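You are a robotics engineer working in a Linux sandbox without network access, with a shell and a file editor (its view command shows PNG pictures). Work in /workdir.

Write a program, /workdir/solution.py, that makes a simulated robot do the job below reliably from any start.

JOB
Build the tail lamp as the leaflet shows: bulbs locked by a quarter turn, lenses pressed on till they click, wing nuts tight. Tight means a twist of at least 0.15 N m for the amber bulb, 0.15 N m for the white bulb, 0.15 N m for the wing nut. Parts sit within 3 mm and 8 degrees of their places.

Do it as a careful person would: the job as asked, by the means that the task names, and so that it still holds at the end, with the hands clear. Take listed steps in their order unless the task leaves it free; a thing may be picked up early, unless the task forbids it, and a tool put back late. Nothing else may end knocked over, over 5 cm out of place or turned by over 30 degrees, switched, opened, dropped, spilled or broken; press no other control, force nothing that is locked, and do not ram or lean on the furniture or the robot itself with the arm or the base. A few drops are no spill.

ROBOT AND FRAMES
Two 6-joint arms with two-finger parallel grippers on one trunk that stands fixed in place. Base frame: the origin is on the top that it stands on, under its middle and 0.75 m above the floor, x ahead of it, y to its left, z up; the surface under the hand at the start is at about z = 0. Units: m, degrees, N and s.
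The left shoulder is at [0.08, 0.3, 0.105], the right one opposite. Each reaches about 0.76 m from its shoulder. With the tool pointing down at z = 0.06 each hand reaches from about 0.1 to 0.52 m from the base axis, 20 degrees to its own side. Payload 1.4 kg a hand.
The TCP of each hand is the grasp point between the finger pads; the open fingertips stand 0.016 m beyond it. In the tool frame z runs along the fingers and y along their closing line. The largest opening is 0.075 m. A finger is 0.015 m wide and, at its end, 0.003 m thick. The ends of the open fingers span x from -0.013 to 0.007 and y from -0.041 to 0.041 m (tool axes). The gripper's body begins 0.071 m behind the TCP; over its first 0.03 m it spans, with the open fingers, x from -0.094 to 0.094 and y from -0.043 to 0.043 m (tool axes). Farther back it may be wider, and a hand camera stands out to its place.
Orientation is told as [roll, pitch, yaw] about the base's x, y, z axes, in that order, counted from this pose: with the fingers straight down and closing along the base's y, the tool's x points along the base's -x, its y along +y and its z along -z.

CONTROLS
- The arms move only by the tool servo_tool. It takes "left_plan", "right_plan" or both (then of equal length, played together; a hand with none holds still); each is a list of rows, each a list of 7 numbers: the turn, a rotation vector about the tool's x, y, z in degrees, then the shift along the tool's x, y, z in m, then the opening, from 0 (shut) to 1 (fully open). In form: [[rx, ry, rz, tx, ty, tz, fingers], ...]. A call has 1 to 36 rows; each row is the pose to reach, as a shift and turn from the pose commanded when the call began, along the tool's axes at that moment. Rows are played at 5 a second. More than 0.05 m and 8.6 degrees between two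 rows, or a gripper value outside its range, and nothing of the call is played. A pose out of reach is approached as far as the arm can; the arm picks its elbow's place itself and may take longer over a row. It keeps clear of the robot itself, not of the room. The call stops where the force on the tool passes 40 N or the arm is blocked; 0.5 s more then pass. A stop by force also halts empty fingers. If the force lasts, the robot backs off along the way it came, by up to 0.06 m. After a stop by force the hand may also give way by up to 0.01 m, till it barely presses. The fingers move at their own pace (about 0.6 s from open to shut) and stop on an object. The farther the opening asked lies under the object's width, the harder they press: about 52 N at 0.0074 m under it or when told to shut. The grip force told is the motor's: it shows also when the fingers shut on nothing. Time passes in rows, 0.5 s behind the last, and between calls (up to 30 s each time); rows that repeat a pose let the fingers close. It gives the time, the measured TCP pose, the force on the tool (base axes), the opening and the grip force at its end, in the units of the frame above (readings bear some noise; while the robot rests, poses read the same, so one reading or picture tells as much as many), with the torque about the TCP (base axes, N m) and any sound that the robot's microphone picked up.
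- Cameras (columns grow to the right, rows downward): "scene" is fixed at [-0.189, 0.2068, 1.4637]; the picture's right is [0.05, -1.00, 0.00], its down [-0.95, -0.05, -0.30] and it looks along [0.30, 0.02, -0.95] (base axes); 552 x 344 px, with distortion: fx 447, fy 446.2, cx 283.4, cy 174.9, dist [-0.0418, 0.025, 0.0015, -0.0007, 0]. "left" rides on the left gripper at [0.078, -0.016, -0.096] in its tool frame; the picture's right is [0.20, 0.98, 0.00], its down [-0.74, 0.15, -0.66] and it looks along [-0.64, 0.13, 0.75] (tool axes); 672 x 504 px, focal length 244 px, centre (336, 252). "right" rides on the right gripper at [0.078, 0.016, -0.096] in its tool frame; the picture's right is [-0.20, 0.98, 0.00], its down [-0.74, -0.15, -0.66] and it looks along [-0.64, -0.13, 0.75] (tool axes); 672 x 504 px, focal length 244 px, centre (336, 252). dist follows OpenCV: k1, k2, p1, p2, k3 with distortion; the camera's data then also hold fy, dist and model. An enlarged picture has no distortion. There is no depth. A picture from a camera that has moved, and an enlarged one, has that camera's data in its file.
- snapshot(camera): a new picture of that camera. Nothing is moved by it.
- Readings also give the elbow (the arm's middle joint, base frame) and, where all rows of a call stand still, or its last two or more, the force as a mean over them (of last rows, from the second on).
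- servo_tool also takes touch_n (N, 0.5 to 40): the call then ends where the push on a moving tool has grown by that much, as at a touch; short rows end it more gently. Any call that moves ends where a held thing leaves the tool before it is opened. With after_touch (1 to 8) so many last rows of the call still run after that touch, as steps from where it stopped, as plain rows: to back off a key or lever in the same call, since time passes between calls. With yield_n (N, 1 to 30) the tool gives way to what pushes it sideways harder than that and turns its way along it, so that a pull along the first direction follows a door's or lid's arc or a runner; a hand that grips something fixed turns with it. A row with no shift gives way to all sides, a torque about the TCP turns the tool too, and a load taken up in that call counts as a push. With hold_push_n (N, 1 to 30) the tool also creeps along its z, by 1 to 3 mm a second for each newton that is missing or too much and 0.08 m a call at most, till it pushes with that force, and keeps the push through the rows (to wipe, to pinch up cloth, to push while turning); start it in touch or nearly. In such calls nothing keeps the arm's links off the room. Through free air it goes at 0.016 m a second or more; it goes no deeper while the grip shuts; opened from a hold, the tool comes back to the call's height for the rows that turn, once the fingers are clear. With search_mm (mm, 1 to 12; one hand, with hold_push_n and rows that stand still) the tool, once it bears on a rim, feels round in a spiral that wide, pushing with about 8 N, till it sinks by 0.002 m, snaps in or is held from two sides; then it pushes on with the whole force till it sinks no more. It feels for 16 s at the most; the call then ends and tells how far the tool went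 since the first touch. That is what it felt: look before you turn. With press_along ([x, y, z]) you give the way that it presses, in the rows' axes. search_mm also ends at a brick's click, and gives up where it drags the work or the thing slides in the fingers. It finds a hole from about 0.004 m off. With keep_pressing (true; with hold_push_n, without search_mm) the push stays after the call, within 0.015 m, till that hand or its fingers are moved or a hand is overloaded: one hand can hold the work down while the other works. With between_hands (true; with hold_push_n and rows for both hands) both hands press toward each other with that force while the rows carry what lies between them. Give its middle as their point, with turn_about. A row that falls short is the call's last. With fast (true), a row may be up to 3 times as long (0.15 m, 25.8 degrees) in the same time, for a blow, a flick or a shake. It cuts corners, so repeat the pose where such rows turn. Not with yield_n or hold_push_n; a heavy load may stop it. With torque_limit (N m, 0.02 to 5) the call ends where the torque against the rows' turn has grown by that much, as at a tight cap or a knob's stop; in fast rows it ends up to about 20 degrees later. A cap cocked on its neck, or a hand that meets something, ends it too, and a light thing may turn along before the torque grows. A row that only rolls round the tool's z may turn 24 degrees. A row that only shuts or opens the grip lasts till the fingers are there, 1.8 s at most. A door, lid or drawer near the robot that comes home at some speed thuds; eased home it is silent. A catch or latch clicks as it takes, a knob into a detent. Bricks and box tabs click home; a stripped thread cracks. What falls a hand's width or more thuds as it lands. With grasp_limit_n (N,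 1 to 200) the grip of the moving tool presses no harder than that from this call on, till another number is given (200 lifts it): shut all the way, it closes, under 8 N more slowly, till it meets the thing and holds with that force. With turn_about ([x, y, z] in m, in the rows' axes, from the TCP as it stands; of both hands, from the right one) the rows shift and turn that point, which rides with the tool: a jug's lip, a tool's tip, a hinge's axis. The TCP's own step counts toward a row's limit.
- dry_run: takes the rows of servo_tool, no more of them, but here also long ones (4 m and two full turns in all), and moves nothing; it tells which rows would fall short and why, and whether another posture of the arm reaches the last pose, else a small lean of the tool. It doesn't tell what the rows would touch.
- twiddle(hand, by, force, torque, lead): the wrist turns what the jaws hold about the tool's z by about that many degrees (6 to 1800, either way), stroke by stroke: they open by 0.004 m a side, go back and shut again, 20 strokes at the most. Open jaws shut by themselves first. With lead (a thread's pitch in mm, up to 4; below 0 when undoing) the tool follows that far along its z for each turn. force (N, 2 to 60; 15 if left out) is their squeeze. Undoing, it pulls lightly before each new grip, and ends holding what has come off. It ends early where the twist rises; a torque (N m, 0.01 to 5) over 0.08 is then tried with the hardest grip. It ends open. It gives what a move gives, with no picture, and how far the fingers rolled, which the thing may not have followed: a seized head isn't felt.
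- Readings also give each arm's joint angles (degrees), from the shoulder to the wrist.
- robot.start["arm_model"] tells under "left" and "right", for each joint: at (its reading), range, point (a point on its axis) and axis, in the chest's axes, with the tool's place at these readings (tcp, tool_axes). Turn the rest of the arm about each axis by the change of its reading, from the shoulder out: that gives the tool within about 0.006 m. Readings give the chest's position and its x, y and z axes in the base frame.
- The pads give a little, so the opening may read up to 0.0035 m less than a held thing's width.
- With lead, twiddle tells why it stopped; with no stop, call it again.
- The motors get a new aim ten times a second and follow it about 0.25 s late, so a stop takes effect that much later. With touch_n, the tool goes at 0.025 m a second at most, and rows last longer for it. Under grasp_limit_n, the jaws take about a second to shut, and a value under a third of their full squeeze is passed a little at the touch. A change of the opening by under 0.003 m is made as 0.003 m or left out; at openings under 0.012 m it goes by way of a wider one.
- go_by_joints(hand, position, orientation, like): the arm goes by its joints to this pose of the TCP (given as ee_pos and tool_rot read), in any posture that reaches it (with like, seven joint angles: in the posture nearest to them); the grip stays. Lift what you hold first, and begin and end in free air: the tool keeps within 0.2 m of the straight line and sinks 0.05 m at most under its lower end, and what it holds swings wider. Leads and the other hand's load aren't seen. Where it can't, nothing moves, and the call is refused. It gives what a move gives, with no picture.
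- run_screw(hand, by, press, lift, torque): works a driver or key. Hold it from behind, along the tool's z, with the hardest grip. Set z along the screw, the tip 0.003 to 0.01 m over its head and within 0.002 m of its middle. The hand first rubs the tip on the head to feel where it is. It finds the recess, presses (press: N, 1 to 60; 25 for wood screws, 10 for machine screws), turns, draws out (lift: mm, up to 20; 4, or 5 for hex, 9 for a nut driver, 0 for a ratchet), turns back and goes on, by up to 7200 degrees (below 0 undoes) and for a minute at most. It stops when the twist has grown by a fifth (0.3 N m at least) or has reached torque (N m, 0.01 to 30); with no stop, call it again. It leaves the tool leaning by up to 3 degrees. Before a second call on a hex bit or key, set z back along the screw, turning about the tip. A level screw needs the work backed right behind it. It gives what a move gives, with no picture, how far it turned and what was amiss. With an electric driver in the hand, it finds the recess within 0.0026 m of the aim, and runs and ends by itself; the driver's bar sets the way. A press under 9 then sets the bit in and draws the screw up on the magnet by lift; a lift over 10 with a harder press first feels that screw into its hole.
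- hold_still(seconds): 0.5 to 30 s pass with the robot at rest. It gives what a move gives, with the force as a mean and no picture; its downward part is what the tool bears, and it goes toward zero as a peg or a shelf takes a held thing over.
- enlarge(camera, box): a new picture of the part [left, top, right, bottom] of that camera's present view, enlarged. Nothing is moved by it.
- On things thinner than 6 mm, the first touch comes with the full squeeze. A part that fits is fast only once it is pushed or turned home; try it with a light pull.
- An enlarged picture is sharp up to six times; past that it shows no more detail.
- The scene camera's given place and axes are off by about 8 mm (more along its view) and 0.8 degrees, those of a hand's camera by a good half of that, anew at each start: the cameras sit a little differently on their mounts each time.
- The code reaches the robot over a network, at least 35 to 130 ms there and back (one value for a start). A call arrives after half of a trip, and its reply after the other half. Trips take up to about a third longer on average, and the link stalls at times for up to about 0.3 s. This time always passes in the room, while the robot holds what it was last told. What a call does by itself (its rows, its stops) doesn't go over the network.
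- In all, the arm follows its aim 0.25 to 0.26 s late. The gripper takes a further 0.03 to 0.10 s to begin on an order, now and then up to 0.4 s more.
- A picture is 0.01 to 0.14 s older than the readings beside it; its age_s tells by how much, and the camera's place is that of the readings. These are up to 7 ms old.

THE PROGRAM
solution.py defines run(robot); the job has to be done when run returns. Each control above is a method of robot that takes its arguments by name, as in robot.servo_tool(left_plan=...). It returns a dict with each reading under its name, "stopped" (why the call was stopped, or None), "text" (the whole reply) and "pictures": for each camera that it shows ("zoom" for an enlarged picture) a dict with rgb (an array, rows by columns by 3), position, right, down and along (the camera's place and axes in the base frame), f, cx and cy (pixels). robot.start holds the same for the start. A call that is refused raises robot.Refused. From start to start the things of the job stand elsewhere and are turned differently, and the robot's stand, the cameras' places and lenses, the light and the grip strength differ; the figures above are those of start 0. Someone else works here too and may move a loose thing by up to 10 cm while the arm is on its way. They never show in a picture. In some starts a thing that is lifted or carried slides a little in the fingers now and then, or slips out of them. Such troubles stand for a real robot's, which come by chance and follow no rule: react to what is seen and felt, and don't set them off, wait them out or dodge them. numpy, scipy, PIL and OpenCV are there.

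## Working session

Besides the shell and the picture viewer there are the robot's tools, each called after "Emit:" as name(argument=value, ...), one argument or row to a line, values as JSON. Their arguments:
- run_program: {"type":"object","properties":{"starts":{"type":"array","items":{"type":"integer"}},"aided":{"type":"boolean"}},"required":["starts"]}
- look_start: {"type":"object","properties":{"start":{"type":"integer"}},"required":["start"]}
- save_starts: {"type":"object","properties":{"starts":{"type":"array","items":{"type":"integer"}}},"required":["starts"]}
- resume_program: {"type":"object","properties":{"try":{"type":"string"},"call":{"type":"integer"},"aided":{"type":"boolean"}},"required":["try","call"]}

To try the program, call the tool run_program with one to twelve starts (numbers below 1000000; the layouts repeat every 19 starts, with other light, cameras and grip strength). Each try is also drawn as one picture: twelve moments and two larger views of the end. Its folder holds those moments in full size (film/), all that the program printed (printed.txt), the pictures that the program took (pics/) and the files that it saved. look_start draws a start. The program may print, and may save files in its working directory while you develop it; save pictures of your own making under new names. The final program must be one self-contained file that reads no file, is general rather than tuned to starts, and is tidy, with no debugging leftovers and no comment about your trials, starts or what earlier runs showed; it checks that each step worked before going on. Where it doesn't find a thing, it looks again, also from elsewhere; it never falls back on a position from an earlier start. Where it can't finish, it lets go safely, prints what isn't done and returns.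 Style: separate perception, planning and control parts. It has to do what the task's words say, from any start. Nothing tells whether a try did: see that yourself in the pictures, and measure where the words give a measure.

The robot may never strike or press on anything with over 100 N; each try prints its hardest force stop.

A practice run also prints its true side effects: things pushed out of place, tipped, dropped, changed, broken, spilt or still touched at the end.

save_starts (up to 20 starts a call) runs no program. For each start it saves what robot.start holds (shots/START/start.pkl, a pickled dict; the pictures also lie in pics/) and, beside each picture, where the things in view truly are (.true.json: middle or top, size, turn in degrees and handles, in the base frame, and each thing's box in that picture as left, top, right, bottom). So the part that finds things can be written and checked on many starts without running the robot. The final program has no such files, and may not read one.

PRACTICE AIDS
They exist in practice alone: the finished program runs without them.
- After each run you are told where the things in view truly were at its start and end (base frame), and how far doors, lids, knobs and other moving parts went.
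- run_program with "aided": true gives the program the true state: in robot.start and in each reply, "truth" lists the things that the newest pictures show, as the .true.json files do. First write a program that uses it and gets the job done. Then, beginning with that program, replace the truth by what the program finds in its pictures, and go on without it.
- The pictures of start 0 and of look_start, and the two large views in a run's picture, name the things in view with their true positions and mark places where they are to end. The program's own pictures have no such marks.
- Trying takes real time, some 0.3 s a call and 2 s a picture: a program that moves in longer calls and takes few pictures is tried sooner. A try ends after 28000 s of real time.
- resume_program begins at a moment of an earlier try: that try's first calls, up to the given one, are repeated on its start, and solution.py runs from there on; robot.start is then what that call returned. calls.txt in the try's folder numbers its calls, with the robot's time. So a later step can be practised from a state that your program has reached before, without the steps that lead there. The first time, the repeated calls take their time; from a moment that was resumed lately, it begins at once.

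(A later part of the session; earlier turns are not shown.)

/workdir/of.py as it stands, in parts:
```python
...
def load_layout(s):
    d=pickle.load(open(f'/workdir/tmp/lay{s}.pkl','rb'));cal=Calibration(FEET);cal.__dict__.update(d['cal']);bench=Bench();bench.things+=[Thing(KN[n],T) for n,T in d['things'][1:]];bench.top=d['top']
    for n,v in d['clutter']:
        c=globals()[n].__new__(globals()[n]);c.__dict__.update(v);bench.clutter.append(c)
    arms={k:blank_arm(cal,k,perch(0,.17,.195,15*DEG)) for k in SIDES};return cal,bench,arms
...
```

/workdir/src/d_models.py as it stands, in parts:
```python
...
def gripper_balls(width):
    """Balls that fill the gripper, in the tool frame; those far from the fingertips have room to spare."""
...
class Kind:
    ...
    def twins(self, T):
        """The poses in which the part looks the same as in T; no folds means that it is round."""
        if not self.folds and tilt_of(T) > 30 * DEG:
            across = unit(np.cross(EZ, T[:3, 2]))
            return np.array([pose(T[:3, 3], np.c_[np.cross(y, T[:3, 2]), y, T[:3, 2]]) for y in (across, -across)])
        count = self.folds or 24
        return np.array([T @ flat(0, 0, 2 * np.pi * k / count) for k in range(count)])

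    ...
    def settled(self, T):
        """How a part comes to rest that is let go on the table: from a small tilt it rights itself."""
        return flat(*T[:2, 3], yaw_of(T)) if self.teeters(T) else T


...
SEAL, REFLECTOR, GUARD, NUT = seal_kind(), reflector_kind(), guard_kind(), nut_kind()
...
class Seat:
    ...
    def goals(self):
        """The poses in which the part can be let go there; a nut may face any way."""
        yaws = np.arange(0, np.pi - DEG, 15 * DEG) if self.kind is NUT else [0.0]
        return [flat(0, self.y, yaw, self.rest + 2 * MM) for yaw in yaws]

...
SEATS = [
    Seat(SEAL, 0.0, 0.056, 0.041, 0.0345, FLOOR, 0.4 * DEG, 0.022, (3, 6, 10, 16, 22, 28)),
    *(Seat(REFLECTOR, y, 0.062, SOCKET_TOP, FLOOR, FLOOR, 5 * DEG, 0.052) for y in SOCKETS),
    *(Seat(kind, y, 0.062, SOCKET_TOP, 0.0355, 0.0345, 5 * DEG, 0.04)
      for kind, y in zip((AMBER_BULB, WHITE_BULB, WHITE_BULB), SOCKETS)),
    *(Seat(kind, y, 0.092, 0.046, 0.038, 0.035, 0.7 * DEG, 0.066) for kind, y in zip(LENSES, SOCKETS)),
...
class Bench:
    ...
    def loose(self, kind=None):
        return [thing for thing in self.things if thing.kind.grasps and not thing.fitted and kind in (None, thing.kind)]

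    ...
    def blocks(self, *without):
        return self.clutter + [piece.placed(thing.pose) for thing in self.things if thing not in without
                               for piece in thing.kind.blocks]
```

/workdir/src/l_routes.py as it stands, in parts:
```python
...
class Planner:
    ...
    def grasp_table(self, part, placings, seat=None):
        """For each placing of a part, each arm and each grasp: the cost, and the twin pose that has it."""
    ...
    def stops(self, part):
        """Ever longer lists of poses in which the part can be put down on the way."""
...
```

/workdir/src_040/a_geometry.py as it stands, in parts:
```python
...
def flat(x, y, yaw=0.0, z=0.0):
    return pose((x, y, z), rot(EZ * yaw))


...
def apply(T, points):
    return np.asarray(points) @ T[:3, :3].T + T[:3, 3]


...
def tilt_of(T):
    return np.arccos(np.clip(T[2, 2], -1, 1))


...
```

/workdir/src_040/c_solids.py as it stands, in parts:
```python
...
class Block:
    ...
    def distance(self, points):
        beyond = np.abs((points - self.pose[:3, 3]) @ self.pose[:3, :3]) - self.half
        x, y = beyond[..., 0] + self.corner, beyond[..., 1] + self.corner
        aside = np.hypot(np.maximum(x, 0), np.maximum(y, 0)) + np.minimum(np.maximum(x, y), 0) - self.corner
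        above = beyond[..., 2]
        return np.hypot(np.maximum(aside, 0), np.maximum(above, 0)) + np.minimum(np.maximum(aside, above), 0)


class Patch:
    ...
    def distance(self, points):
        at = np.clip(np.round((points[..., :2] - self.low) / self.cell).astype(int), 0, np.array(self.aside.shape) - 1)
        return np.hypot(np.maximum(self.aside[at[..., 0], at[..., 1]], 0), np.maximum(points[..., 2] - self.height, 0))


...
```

```bash
cd /workdir && kill -- -$(cat /tmp/bash_jobs.1000/42f3326c4f36/pid); cat > t68.py <<'E'
from of import *
cal,bench,arms=load_layout(0)
for seat in SEATS[:11]:
    p=bench.loose(seat.kind)[0];p.pose=flat(0,seat.y,0,seat.home);p.fitted=True
pl=Planner(bench,cal,arms);part=bench.loose(NUT)[0];seat=SEATS[11]
c,_=pl.grasp_table(part,seat.goals(),seat);print(np.isfinite(c).sum())
for gi,g in enumerate(NUT.grasps[:5]):
    row=[]
    for T in seat.goals():
      best=-99
      for tw in NUT.twins(T):
        b=gripper_balls(seat.release);P=apply(tw@g.tool,b[:,:3]);d=np.array([x.distance(P)-b[:,3] for x in pl.blocks(part)]);best=max(best,d.min()*1e3)
      row.append(best)
    print(gi,np.round(row,1))
t0,_=pl.grasp_table(part,[part.pose]);print(np.isfinite(t0).sum(),tilt_of(part.pose))
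st=next(pl.stops(part));print(len(st));put,_=pl.grasp_table(part,st);get,_=pl.grasp_table(part,[NUT.settled(T) for T in st])
for r in range(3):
    sel=[i for i,T in enumerate(st) if abs(tilt_of(T)-tilt_of(NUT.stops[r]))<.01];print(r,len(sel),np.isfinite(put[sel]).sum((0,1)),np.isfinite(get[sel]).sum((0,1)))
print(np.isfinite(t0).sum((0,1)))
E
python3 t68.py
```

```text
29
0 [-1.4 -0.3  1.3  3.8  7.3  7.9  7.9  7.9  7.3  3.8  1.3 -0.3]
1 [-1.5 -1.5 -2.7 -3.5 -1.2  1.4  5.7  1.4 -1.2 -3.5 -2.7 -1.5]
2 [-2.3  1.6  6.6  8.   8.   8.   8.   8.   8.   8.   6.6  1.6]
3 [-1.6  1.9  1.8  2.7  4.7  7.4  8.   7.4  4.7  2.7  1.8  1.9]
4 [-0.3  6.3  8.1  8.1  8.1  8.1  8.1  8.1  8.1  8.1  8.1  6.3]
0 1.5707963267948966
120
0 60 [ 0  0  0  0  0  0  0  0  0  0  0  0  0  0 63 62  0  0] [ 0  0  0  0  0  0  0  0  0  0  0  0  0  0 63 62  0  0]
1 30 [50 58 44 52 30 50 56 35  0  0  0  0  0  0  0  0  0  0] [50 58 44 52 30 50 56 35  0  0  0  0  0  0  0  0  0  0]
2 30 [ 0  0  0  0  0 35 60 29 34 11 31  9  0  0  0  0  0  0] [50 58 44 52 30 50 56 35  0  0  0  0  0  0  0  0  0  0]
[0 0 0 0 0 0 0 0 0 0 0 0 0 0 0 0 0 0]
```

```bash
cd /workdir && ls && wc -l src/*.py && cat t68.py && ps aux | grep python | head
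```

```text
an1.py
an2.py
an3.py
an4.py
an5.py
an6.py
build.py
ck.py
ckl.py
dev.py
e1.py
e2.py
e3.py
e4.py
e5.py
e6.py
e7.py
ed1.py
eng.py
exp
lg.sh
lib.py
mk.py
mont.py
of.py
pics
rec.py
runs
sf.py
sf2.py
sf3.py
shots
show.py
sm.py
solution.py
src
src_031
src_036
src_040
start0
sv.py
t1.py
t10.py
t11.py
t12.py
t13.py
t14.py
t15.py
t16.py
t17.py
t18.py
t19.py
t2.py
t20.py
t21.py
t22.py
t23.py
t24.py
t25.py
t26.py
t27.py
t28.py
t29.py
t3.py
t30.py
t31.py
t32.py
t33.py
t34.py
t35.py
t36.py
t37.py
t4.py
t40.py
t41.py
t42.py
t43.py
t44.py
t45.py
t46.py
t47.py
t48.py
t49.py
t5.py
t50.py
t51.py
t52.py
t53.py
t54.py
t55.py
t56.py
t57.py
t58.py
t59.py
t6.py
t60.py
t61.py
t62.py
t63.py
t64.py
t65.py
t66.py
t67.py
t68.py
t7.py
t8.py
t9.py
tmp
   113 src/a_geometry.py
    69 src/b_kinematics.py
   134 src/c_solids.py
   375 src/d_models.py
   270 src/e_outline.py
   120 src/f_calibration.py
   146 src/g_eyes.py
   165 src/h_charts.py
   186 src/i_scout.py
   130 src/k_paths.py
   280 src/l_routes.py
   209 src/m_arm.py
   168 src/n_hands.py
   168 src/o_fitter.py
   235 src/z_job.py
  2768 total
from of import *
cal,bench,arms=load_layout(0)
for seat in SEATS[:11]:
    p=bench.loose(seat.kind)[0];p.pose=flat(0,seat.y,0,seat.home);p.fitted=True
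pl=Planner(bench,cal,arms);part=bench.loose(NUT)[0];seat=SEATS[11]
c,_=pl.grasp_table(part,seat.goals(),seat);print(np.isfinite(c).sum())
for gi,g in enumerate(NUT.grasps[:5]):
    row=[]
    for T in seat.goals():
      best=-99
      for tw in NUT.twins(T):
        b=gripper_balls(seat.release);P=apply(tw@g.tool,b[:,:3]);d=np.array([x.distance(P)-b[:,3] for x in pl.blocks(part)]);best=max(best,d.min()*1e3)
      row.append(best)
    print(gi,np.round(row,1))
t0,_=pl.grasp_table(part,[part.pose]);print(np.isfinite(t0).sum(),tilt_of(part.pose))
st=next(pl.stops(part));print(len(st));put,_=pl.grasp_table(part,st);get,_=pl.grasp_table(part,[NUT.settled(T) for T in st])
for r in range(3):
    sel=[i for i,T in enumerate(st) if abs(tilt_of(T)-tilt_of(NUT.stops[r]))<.01];print(r,len(sel),np.isfinite(put[sel]).sum((0,1)),np.isfinite(get[sel]).sum((0,1)))
print(np.isfinite(t0).sum((0,1)))
agent    14146  0.0  0.0   4320  2656 ?        S    19:15   0:00 grep python
```

```bash
cd /workdir && cat src/d_models.py
```

```text
# ======================================================================================
# Models of the gripper, the station and the parts
# ======================================================================================

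FULL_OPENING = 0.075
FINGERTIP, PAD = 0.016, 0.007
# Cuts through a finger, in mm: height over its tip, least and greatest x, inner and outer face from the pad.
FINGER_CUTS = MM * np.array([(0, -3.8, 3.7, 0.6, 2.0), (2, -6.5, 6.3, 0, 2.9), (20, -20, 6.5, 0, 6),
                             (44, -39, 7, 1, 13.5), (58, -65, 7, 1.5, 22), (71, -88, 8, 2, 30)])


def finger_solids(side):
    def cut(height, back, front, inner, outer):
        return [(x, side * y, FINGERTIP - height) for x in (back, front) for y in (inner, outer)]
    cuts = [cut(*row) for row in FINGER_CUTS]
    return [Solid(sum(cuts[:3], []), "finger")] + [Solid(a + b, "finger", False) for a, b in zip(cuts[2:], cuts[3:])]


FINGERS = {side: finger_solids(side) for side in (-1, 1)}
PALM = [Solid(slab(0.045, 0.056, -0.1, -0.064, -0.04), "finger", False)]


def gripper_scene(width):
    """The gripper's solids in the tool frame."""
    return [(pose(EY * side * width / 2), solids) for side, solids in FINGERS.items()] + [(np.eye(4), PALM)]


def gripper_balls(width):
    """Balls that fill the gripper, in the tool frame; those far from the fingertips have room to spare."""
    rows = []
    for height in MM * np.array([1.5, 7, 14, 22, 31, 41, 52, 63]):
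        back, front, _, outer = (np.interp(height, FINGER_CUTS[:, 0], FINGER_CUTS[:, k]) for k in range(1, 5))
        back, front, radius = min(back, -PAD), max(front, PAD), outer / 2
        rows += [beads((back + radius, side * (width / 2 + radius), FINGERTIP - height),
                       (front - radius, side * (width / 2 + radius), FINGERTIP - height),
                       radius + height / 30, max(5 * MM, 1.6 * radius)) for side in (-1, 1)]
    rows += [beads((-0.078, y, -0.074), (-0.006, y, -0.074), 0.02, 0.025) for y in (-0.04, -0.014, 0.014, 0.04)]
    rows += [beads((-0.044, 0, -0.105), (-0.044, 0, -0.135), 0.038, 0.03),
             beads((0.0, 0, -0.12), (0.06, 0, -0.108), 0.018, 0.02),
             beads((0.086, -0.016, -0.105), (0.086, 0.016, -0.105), 0.024, 0.04)]
    return np.vstack(rows)


def guarded_balls(side, width):
    """The hand with the room round it that the robot keeps clear of its own body."""
    outward = -1 if side == "left" else 1
    body = MM * np.array([(85, 18 * outward, -112, 39), (42, 10 * outward, -114, 33), (-45, 0, -172, 54), (-34, 0, -78, 68)])
    finger = MM * np.array([(0, 1, 3, 34), (-34, 5, -33, 38), (-77, 10, -64, 44), (-4, 15, -60, 39)]) + (0, width / 2, 0, 0)
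    return np.vstack([body, finger, finger * (1, -1, 1, 1)])


# The world is the housing's frame: origin on the table under its middle, y toward the amber end, z up.
BOARD_TOP, FLOOR, WALL_TOP, SOCKET_TOP, STUD_TOP = 0.018, 0.032, 0.042, 0.046, 0.045
SOCKETS, STUDS = (0.062, 0.0, -0.062), (0.126, -0.126)
WALL_CUT = [(0.0035, FLOOR - MM), (0.0035, 0.04), (0.002, 0.0419), (0, 0.0419), (0, FLOOR - MM)]
CABLE_WAY = MM * np.array([(33, -70, 24), (48, -69, 19), (60, -80, 6), (70, -105, 3), (70, -135, 4)])
CABLE = [Solid(slab(0.008, 0.012, 0, 0.011, 0.07, -0.147), "white", False),
         *(Solid(rod(a, b, 0.0024), "dark", False) for a, b in zip(CABLE_WAY, CABLE_WAY[1:]))]
HOUSING = [
    *CABLE,
    Solid(bevelled(0.0477, 0.1498, 0, BOARD_TOP), "wood"),
    Solid(bevelled(0.0197, 0.1418, BOARD_TOP, FLOOR), "dark"),
    Solid(bevelled(0.0327, 0.0947, BOARD_TOP, FLOOR), "dark"),
    *(Solid([(side * (0.032 - inset), y, z) for inset, z in WALL_CUT for y in (-0.094, 0.094)], "dark")
      for side in (-1, 1)),
    *(Solid([(x, side * (0.094 - inset), z) for inset, z in WALL_CUT for x in (-0.032, 0.032)], "dark")
      for side in (-1, 1)),
    *(Solid(lathe([(0.01, FLOOR), (0.01, SOCKET_TOP)], y=y), "brass") for y in SOCKETS),
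    *(Rim(0.01, SOCKET_TOP, (0.7, 0), y) for y in SOCKETS), *(Rim(0.0079, 0.045, (-0.7, 0.7), y) for y in SOCKETS),
    *(Solid(lathe([(0.0029, FLOOR), (0.0029, 0.0437), (0.002, STUD_TOP)], y=y, sides=12), "brass") for y in STUDS),
]
HOUSING_BLOCKS = [
    block(0.048, 0.15, -0.02, BOARD_TOP), block(0.02, 0.142, 0, FLOOR), block(0.033, 0.095, 0, FLOOR),
    *(block(0.0015, 0.094, 0, WALL_TOP, x=x) for x in (-0.0305, 0.0305)),
    *(block(0.032, 0.0015, 0, WALL_TOP, y=y) for y in (-0.0925, 0.0925)),
    *(post(0.01, 0, SOCKET_TOP, y=y) for y in SOCKETS), *(post(0.003, 0, STUD_TOP, y=y) for y in STUDS),
    block(0.008, 0.012, 0, 0.011, 0.07, -0.147), *(beam(a, b, 0.003) for a, b in zip(CABLE_WAY, CABLE_WAY[1:])),
]
ROBOT_BLOCKS = [post(0.06, -0.02, 0.09), post(0.05, 0, 0.7, x=-0.01)]
FOOT_BLOCKS = [block(0.04, 0.102, -0.02, 0.012), post(0.04, 0, 0.07), post(0.062, 0.055, 0.15)]
# What the robot by itself keeps the guarded balls of a hand off.
TRUNK_FENCE, FOOT_FENCE, SHOULDER_FENCE = post(0.035, -0.05, 0.04), block(0.016, 0.086, -0.05, 0.046), post(0.04, 0.075, 0.135)


def arm_blocks(arm, joints=None):
    T, points, _ = chain(arm.joints if joints is None else joints)
    points, tool = apply(arm.foot, points), arm.foot @ T
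    return [beam(a, b, 0.05) for a, b in zip(points[1:4], points[2:5])] + [
        Block(tool @ pose((-0.005, 0, -0.09)), (0.11, 0.07, 0.11), 0.03)]


def tool_axes(yaw, lean=0.0):
    """Fingers down, turned by yaw, then leant about the closing line; a positive lean lowers the camera."""
    return rot(EZ * yaw) @ TOOL_DOWN @ rot(EY * -lean)


@dataclass
class Grasp:
    """The tool's pose in a part's frame, the width that it holds and the opening on the way there."""
    tool: np.ndarray
    width: float
    opening: float
    fitting: bool = True
    cost: float = 0.0


def pinch(at, depth, yaw, lean, width, opening, bank=0, aside=0.0, rest=np.eye(4), **more):
    """A grasp whose pads meet at a point, with the fingertips so far beyond it and so far aside.

    Angles are in degrees and count from the upright as the part lies in the given rest.
    """
    axes = rest[:3, :3].T @ tool_axes(yaw * DEG, lean * DEG) @ rot(EX * bank * DEG)
    return Grasp(pose(at - axes @ (aside - depth / 6, 0, FINGERTIP - depth), axes), width, opening, **more)


@dataclass(eq=False)
class Kind:
    """A kind of thing. Its frame has the origin in the middle of its underside as it is fitted, z up.

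    It is looked for in its rests, and may be put down in its stops. Only parts have grasps.
    A part that is screwed in also has grasps to turn it with, in the order of their lean.
    """
    name: str
    solids: list
    blocks: list
    folds: int
    balls: np.ndarray = None
    grasps: list = ()
    squeeze: float = 0.0
    rests: list = (np.eye(4),)
    stops: list = (np.eye(4),)
    standing_solids: list = None
    front: list = None
    turning_grasps: list = ()

    def __post_init__(self):
        points = np.vstack([solid.points for solid in self.solids])
        self.middle = (points.min(0) + points.max(0)) / 2
        self.reach = norm(points - self.middle).max()

    def looks(self, T):
        return self.standing_solids if self.standing_solids and tilt_of(T) < 45 * DEG else self.solids

    def period(self, T):
        """After what turn about the upright it looks the same again."""
        return 2 * np.pi if tilt_of(T) > 30 * DEG else 2 * np.pi / self.folds if self.folds else 0.0

    def headings(self, T, step):
        """T turned about the upright through the origin, step by step, till it looks the same again."""
        return [flat(0, 0, yaw) @ T for yaw in np.arange(0, max(self.period(T) - DEG, DEG), step)]

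    def twins(self, T):
        """The poses in which the part looks the same as in T; no folds means that it is round."""
        if not self.folds and tilt_of(T) > 30 * DEG:
            across = unit(np.cross(EZ, T[:3, 2]))
            return np.array([pose(T[:3, 3], np.c_[np.cross(y, T[:3, 2]), y, T[:3, 2]]) for y in (across, -across)])
        count = self.folds or 24
        return np.array([T @ flat(0, 0, 2 * np.pi * k / count) for k in range(count)])

    @staticmethod
    def teeters(T):
        return 10 * DEG < tilt_of(T) < 30 * DEG

    def settled(self, T):
        """How a part comes to rest that is let go on the table: from a small tilt it rights itself."""
        return flat(*T[:2, 3], yaw_of(T)) if self.teeters(T) else T


def seal_kind():
    bars = [(0.0022, 0.087, x, 0) for x in (-0.026, 0.026)] + [(0.025, 0.0022, 0, y) for y in (-0.088, 0.088)]
    bars += [(0.027, 0.0073, 0, y) for y in (-0.031, 0.031)]
    rim = [(-0.026, -0.088, 0.0015), (0.026, -0.088, 0.0015), (0.026, 0.088, 0.0015), (-0.026, 0.088, 0.0015)]
    return Kind("seal", [Solid(slab(a, b, 0, 0.003, x, y), "rubber") for a, b, x, y in bars],
                [block(a, b, 0, 0.003, x, y) for a, b, x, y in bars], 2,
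                np.vstack([beads(a, b, 0.002, 0.015) for a, b in zip(rim, rim[1:] + rim[:1])]),
                [pinch((0, y, 0.0015), depth, 0, lean, 0.014, 0.026, cost=cost) for depth, cost in ((0.004, 0), (0.0005, 8))
                 for y in (-0.031, 0.031) for lean in (0, 10, 20, 30)], 30, [pose(EZ * 0.012), np.eye(4)])


def reflector_kind():
    ring = lathe([(0.016, 0.007)], sides=10)
    looks = [Solid(lathe([(0.023, 0), (0.023, 0.014)]), "steel", False), Rim(0.023, 0.014), Rim(0.0218, 0.014),
             Rim(0.0104, 0.003, (-0.69, 0.72)), Rim(0.023, 0, (1, 0))]
    return Kind("reflector", looks, [post(0.023, 0, 0.014)], 0, np.c_[ring, np.full(10, 0.007)],
                [pinch((0, 0, 0.0105), 0.0042 - abs(lean) / 3e4, 0, lean, 0.046, 0.062, fitting=abs(lean) < 20)
                 for lean in (0, 15, -15, 30, -30, 42)], 30)


def bulb_kind(colour):
    neck = MM * np.array([(7.3, 16), (8.3, 19.1)])
    globe = MM * np.array([(8.3, 19.1), (11.7, 25), (12.95, 31), (12.4, 37), (9.3, 42.5), (5.3, 45), (1, 46)])
    cap = MM * np.array([(6.6, 0.4), (7.4, 1.2), (7.4, 16)])
    glass = [Solid(lathe(neck), colour), Solid(lathe(globe), colour), Rim(0.0074, 0.016, (1, 0))]
    lying, centre = pose((-0.0227, 0, 0.0073), rot(EY * 80 * DEG)), EZ * 0.033
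    grasps = [pinch(centre, 0.008, 0, lean, 0.026, 0.042, cost=float(-70 < lean < -15))
              for lean in (0, 15, -15, 30, -30, 38, -38, 44, -44, 52, -52, 60, -60, 80, -80, 100, -100, 115, -115)]
    cramped = dict(rest=lying, fitting=False, cost=1.5)
    for lean in (0, 20, -20):
        grasps += [pinch(centre, 0.005, yaw, lean, 0.026, 0.035, bank, **cramped)
                   for yaw in (0, 30, 150, 180, 210, 330) for bank in (0, 18, -18)]
        grasps += [pinch(EZ * 0.023, 0.005, yaw, lean, 0.046, 0.056, **cramped) for yaw in (90, 270)]
        grasps += [pinch(EZ * 0.007, 0.005, 180, lean, 0.015, 0.024, **cramped)]
    return Kind(colour + " bulb", glass + [Solid(lathe(cap), "steel", False)],
                [post(0.0075, 0, 0.02), post(0.013, 0.023, 0.044)], 0,
                np.array([(*centre, 0.013), (0, 0, 0.018, 0.0075), (0, 0, 0.007, 0.007)]), grasps, 25,
                [lying, pose(EZ * 0.004)], [lying], glass + [Solid(lathe(cap), "steel")],
                turning_grasps=[pinch(centre, 0.008, 0, lean, 0.026, 0.04) for lean in range(-12, 25, 4)])


def lens_kind(colour):
    cap = np.vstack([slab(half, half, 0.046, top, corner=0.003)
                     for half, top in MM * np.array([(27.75, 48), (27.15, 49.9), (25.7, 50.7)])])
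    walls = Solid(slab(0.02775, 0.02775, 0, 0.046, corner=0.003), "frosted" if colour == "white" else colour)
    corners = np.array(list(itertools.product((-0.021, 0, 0.021), (-0.021, 0, 0.021), (0.008, 0.026, 0.044))))
    return Kind(colour + " lens", [walls, Solid(cap, colour)], [block(0.028, 0.028, 0, 0.052, corner=0.003)], 4,
                np.c_[corners, np.full(27, 0.008)],
                [pinch((0, 0, 0.038), 0.012, 0, lean, 0.056, FULL_OPENING, fitting=abs(lean) < 20)
                 for lean in (0, 15, -15, 30, -30, 45, -45, 55)], 45)


def guard_kind():
    bends = [(0.1035, 0.002), (0.098, 0.0076), (0.098, 0.055), (0.0922, 0.061)]
    line = bends + [(-y, z) for y, z in bends[::-1]]
    wires = [((x, *a), (x, *b)) for x in (-0.014, 0.014) for a, b in zip(line, line[1:])]
    wires += [((-0.014, y, 0.061), (0.014, y, 0.061)) for y in (-0.031, 0.031)]
    soles = [beads((-0.015, y, 0.0025), (0.015, y, 0.0025), 0.0025, 0.01) for y in (-0.136, -0.118, 0.118, 0.136)]
    grasps = [pinch((0, 0, 0.061), 0.0045, 0, lean, 0.066, FULL_OPENING) for lean in (0, 12)]
    grasps += [pinch((0, y, 0.061), 0.009, 90, lean, 0.032, 0.056, fitting=False, cost=abs(y) * 20)
               for y in (0, -0.045, 0.045, -0.075, 0.075) for lean in (0, 20, 40)]
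    return Kind("guard", [Solid(slab(0.018, 0.02, 0, 0.003, y=y, corner=0.002), "yellow") for y in (-0.118, 0.118)]
                + [Solid(rod(a, b, 0.002), "yellow") for a, b in wires],
                [block(0.018, 0.02, 0, 0.003, y=y) for y in (-0.118, 0.118)]
                + [block(0.0175, 0.1015, 0, 0.057, corner=0.003), block(0.0175, 0.097, 0, 0.064)],
                2, np.vstack(soles + [beads(a, b, 0.002, 0.016) for a, b in wires]), grasps, 45)


def nut_kind():
    wing = MM * np.array([(6, 1.7), (11, 4), (15.9, 10.9), (15.8, 15.7), (13, 17.6), (9.2, 16.6), (5, 9.8)])

    def wings(corners, faces):
        return [Solid([(side * x, y, z) for x, z in corners for y in faces], "steel") for side in (-1, 1)]

    lying = wings(wing, (0.0013, 0.0015)) + [Solid(lathe([(0.0065, 0), (0.0065, 0.0102)]), "steel")]
    standing = wings(wing[3:], (-0.0015, 0.0015)) + [Solid(lathe([(0.0065, 0.0099), (0.0065, 0.0102)]), "steel")]
    grasps = [pinch((0, 0, 0.007), 0.004 - abs(lean) / 2e4, 0, lean, 0.013, 0.026) for lean in (0, 15, -15, 28, -28)]
    # On its side a nut may have one wing tip on the table, so the lowest corner of the pads goes there.
    tips = {0: (2.5, 0), 20: (2.5, 0), -20: (2.5, 0), 54: (4.0, 3.5), -54: (4.0, -2.2), 60: (4.2, 3.5), -60: (4.2, -2.2),
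            75: (4.5, 2.4), -75: (4.5, -0.9), 90: (5.5, 0.9), -90: (5.5, 0.9), 110: (4.3, -1.5), -110: (4.3, 2.9)}
    grasps += [pinch((0, 0, 0.013), depth * MM, 90, lean, 0.032, 0.043, aside=aside * MM, fitting=False)
               for lean, (depth, aside) in tips.items()]
    rests = [pose((0, 0.009, 0.0065), rot(EX * 90 * DEG)), np.eye(4)]
    return Kind("wing nut", lying, [post(0.0065, 0, 0.01), block(0.016, 0.0015, 0.004, 0.0176)], 2,
                np.array([(0, 0, 0.0055, 0.0055), (0.012, 0, 0.013, 0.004), (-0.012, 0, 0.013, 0.004)]), grasps, 25,
                rests, rests + [pose(EZ * 0.0025, rot(EX * 22 * DEG))], standing,
                turning_grasps=[pinch(EZ * 0.008, 0.003 - abs(lean) / 5e4, 0, lean, 0.013, 0.02) for lean in range(-8, 37, 4)])


def leaflet_kind():
    """A board that leans back on a stand; the origin is the middle of its lower edge."""
    lean = rot(EY * 27 * DEG)
    tent = [(x, y, z) for x, z in ((0, 0), (0, 0.004), (0.133, 0.265), (0.193, 0)) for y in (-0.21, 0.21)]
    blocks = [Block(pose(lean @ (0.028, 0, 0.149), lean), (0.03, 0.213, 0.151)), block(0.04, 0.213, 0, 0.2, 0.153)]
    front = [Solid([(x, y + side, z) for x, z in ((0, 0), (0, 0.004), (0.05, 0.102), (0.05, 0)) for side in (-0.07, 0.07)],
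                   "paper") for y in (-0.14, 0, 0.14)]
    return Kind("leaflet", front + [Solid(tent, "paper", False)], blocks, 1, front=[Solid(tent[:6], "paper")])


def seal_rest_kind():
    pieces = [(0.031, 0.07, 0, 0.004, 0, 0)] + [(0.031, 0.004, 0, 0.012, 0, y) for y in (-0.0575, 0.0575)]
    return Kind("seal rest", [Solid(slab(*piece), "wood") for piece in pieces], [block(*piece) for piece in pieces], 2)


LAMP = Kind("housing", HOUSING, HOUSING_BLOCKS, 2)
HOLDER = Kind("bulb holder", [Solid(bevelled(0.0783, 0.0185, 0, 0.0155), "wood")], [block(0.0785, 0.0185, 0, 0.0157)], 2)
LEAFLET, SEAL_REST = leaflet_kind(), seal_rest_kind()
SEAL, REFLECTOR, GUARD, NUT = seal_kind(), reflector_kind(), guard_kind(), nut_kind()
AMBER_BULB, WHITE_BULB = bulb_kind("amber"), bulb_kind("white")
AMBER_LENS, RED_LENS, WHITE_LENS = LENSES = lens_kind("amber"), lens_kind("red"), lens_kind("white")


@dataclass
class Seat:
    """Where a part belongs. The heights are those of its underside on the way in."""
    kind: Kind
    y: float
    approach: float  # clear over what is already there
    mouth: float  # where it can first catch on something
    rest: float  # set in
    home: float  # pressed or screwed down
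    heading: float  # how exactly it has to be turned on the way in
    release: float  # the opening that lets go of it there
    pushes: tuple = (3, 6, 10)  # the forces that are tried to get it in

    def goals(self):
        """The poses in which the part can be let go there; a nut may face any way."""
        yaws = np.arange(0, np.pi - DEG, 15 * DEG) if self.kind is NUT else [0.0]
        return [flat(0, self.y, yaw, self.rest + 2 * MM) for yaw in yaws]

    def holds(self, T, height, fast):
        """Whether a part seen in this pose sits here, at most so high over its home.

        Where it was heard or felt to lock, the picture need not agree as closely.
        """
        middle, leniency = apply(T, self.kind.middle) - self.kind.middle - (0, self.y, self.home), 1 + fast
        return (norm(middle[:2]) < 3 * MM * leniency and middle[2] < height * leniency
                and tilt_of(T) < min(8 * DEG, 0.004 / self.kind.reach) * leniency)


SEATS = [
    Seat(SEAL, 0.0, 0.056, 0.041, 0.0345, FLOOR, 0.4 * DEG, 0.022, (3, 6, 10, 16, 22, 28)),
    *(Seat(REFLECTOR, y, 0.062, SOCKET_TOP, FLOOR, FLOOR, 5 * DEG, 0.052) for y in SOCKETS),
    *(Seat(kind, y, 0.062, SOCKET_TOP, 0.0355, 0.0345, 5 * DEG, 0.04)
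      for kind, y in zip((AMBER_BULB, WHITE_BULB, WHITE_BULB), SOCKETS)),
    *(Seat(kind, y, 0.092, 0.046, 0.038, 0.035, 0.7 * DEG, 0.066) for kind, y in zip(LENSES, SOCKETS)),
    Seat(GUARD, 0.0, 0.08, STUD_TOP, FLOOR, FLOOR, 0.2 * DEG, FULL_OPENING),
    *(Seat(NUT, y, 0.068, STUD_TOP, 0.041, 0.035, 3 * DEG, 0.021, (3, 6)) for y in STUDS),
]


@dataclass(eq=False)
class Thing:
    """Something on the bench. A part is fitted once it is left in its seat, and fast once it is locked there."""
    kind: Kind
    pose: np.ndarray
    fitted: bool = False
    fast: bool = False

    @property
    def middle(self):
        return apply(self.pose, self.kind.middle)

    def gap_to(self, blocks, shift=(0, 0, 0)):
        centres = apply(self.pose, self.kind.balls[:, :3]) + shift
        return min((piece.distance(centres) - self.kind.balls[:, 3]).min() for piece in blocks)


@dataclass
class Load:
    """A part in the fingers: where it was taken, and its pose in the tool's frame as gripped and as last seen."""
    part: Thing
    grasp: Grasp
    origin: np.ndarray
    gripped: np.ndarray
    pose: np.ndarray
    width: float


class Bench:
    """What is known to stand on the table, and what else has to be kept clear of."""

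    def __init__(self):
        self.housing = Thing(LAMP, np.eye(4))
        self.things = [self.housing]
        self.top, self.clutter = None, []

    def changed(self, without, *added):
        bench = copy.copy(self)
        bench.things = [thing for thing in self.things if thing is not without] + list(added)
        return bench

    def loose(self, kind=None):
        return [thing for thing in self.things if thing.kind.grasps and not thing.fitted and kind in (None, thing.kind)]

    def part_in(self, seat):
        return next((thing for thing in self.things if thing.fitted and thing.kind is seat.kind
                     and abs(thing.pose[1, 3] - seat.y) < 0.01), None)

    def scene(self, *without):
        return [(thing.pose, thing.kind.looks(thing.pose)) for thing in self.things if thing not in without]

    def blocks(self, *without):
        return self.clutter + [piece.placed(thing.pose) for thing in self.things if thing not in without
                               for piece in thing.kind.blocks]
```

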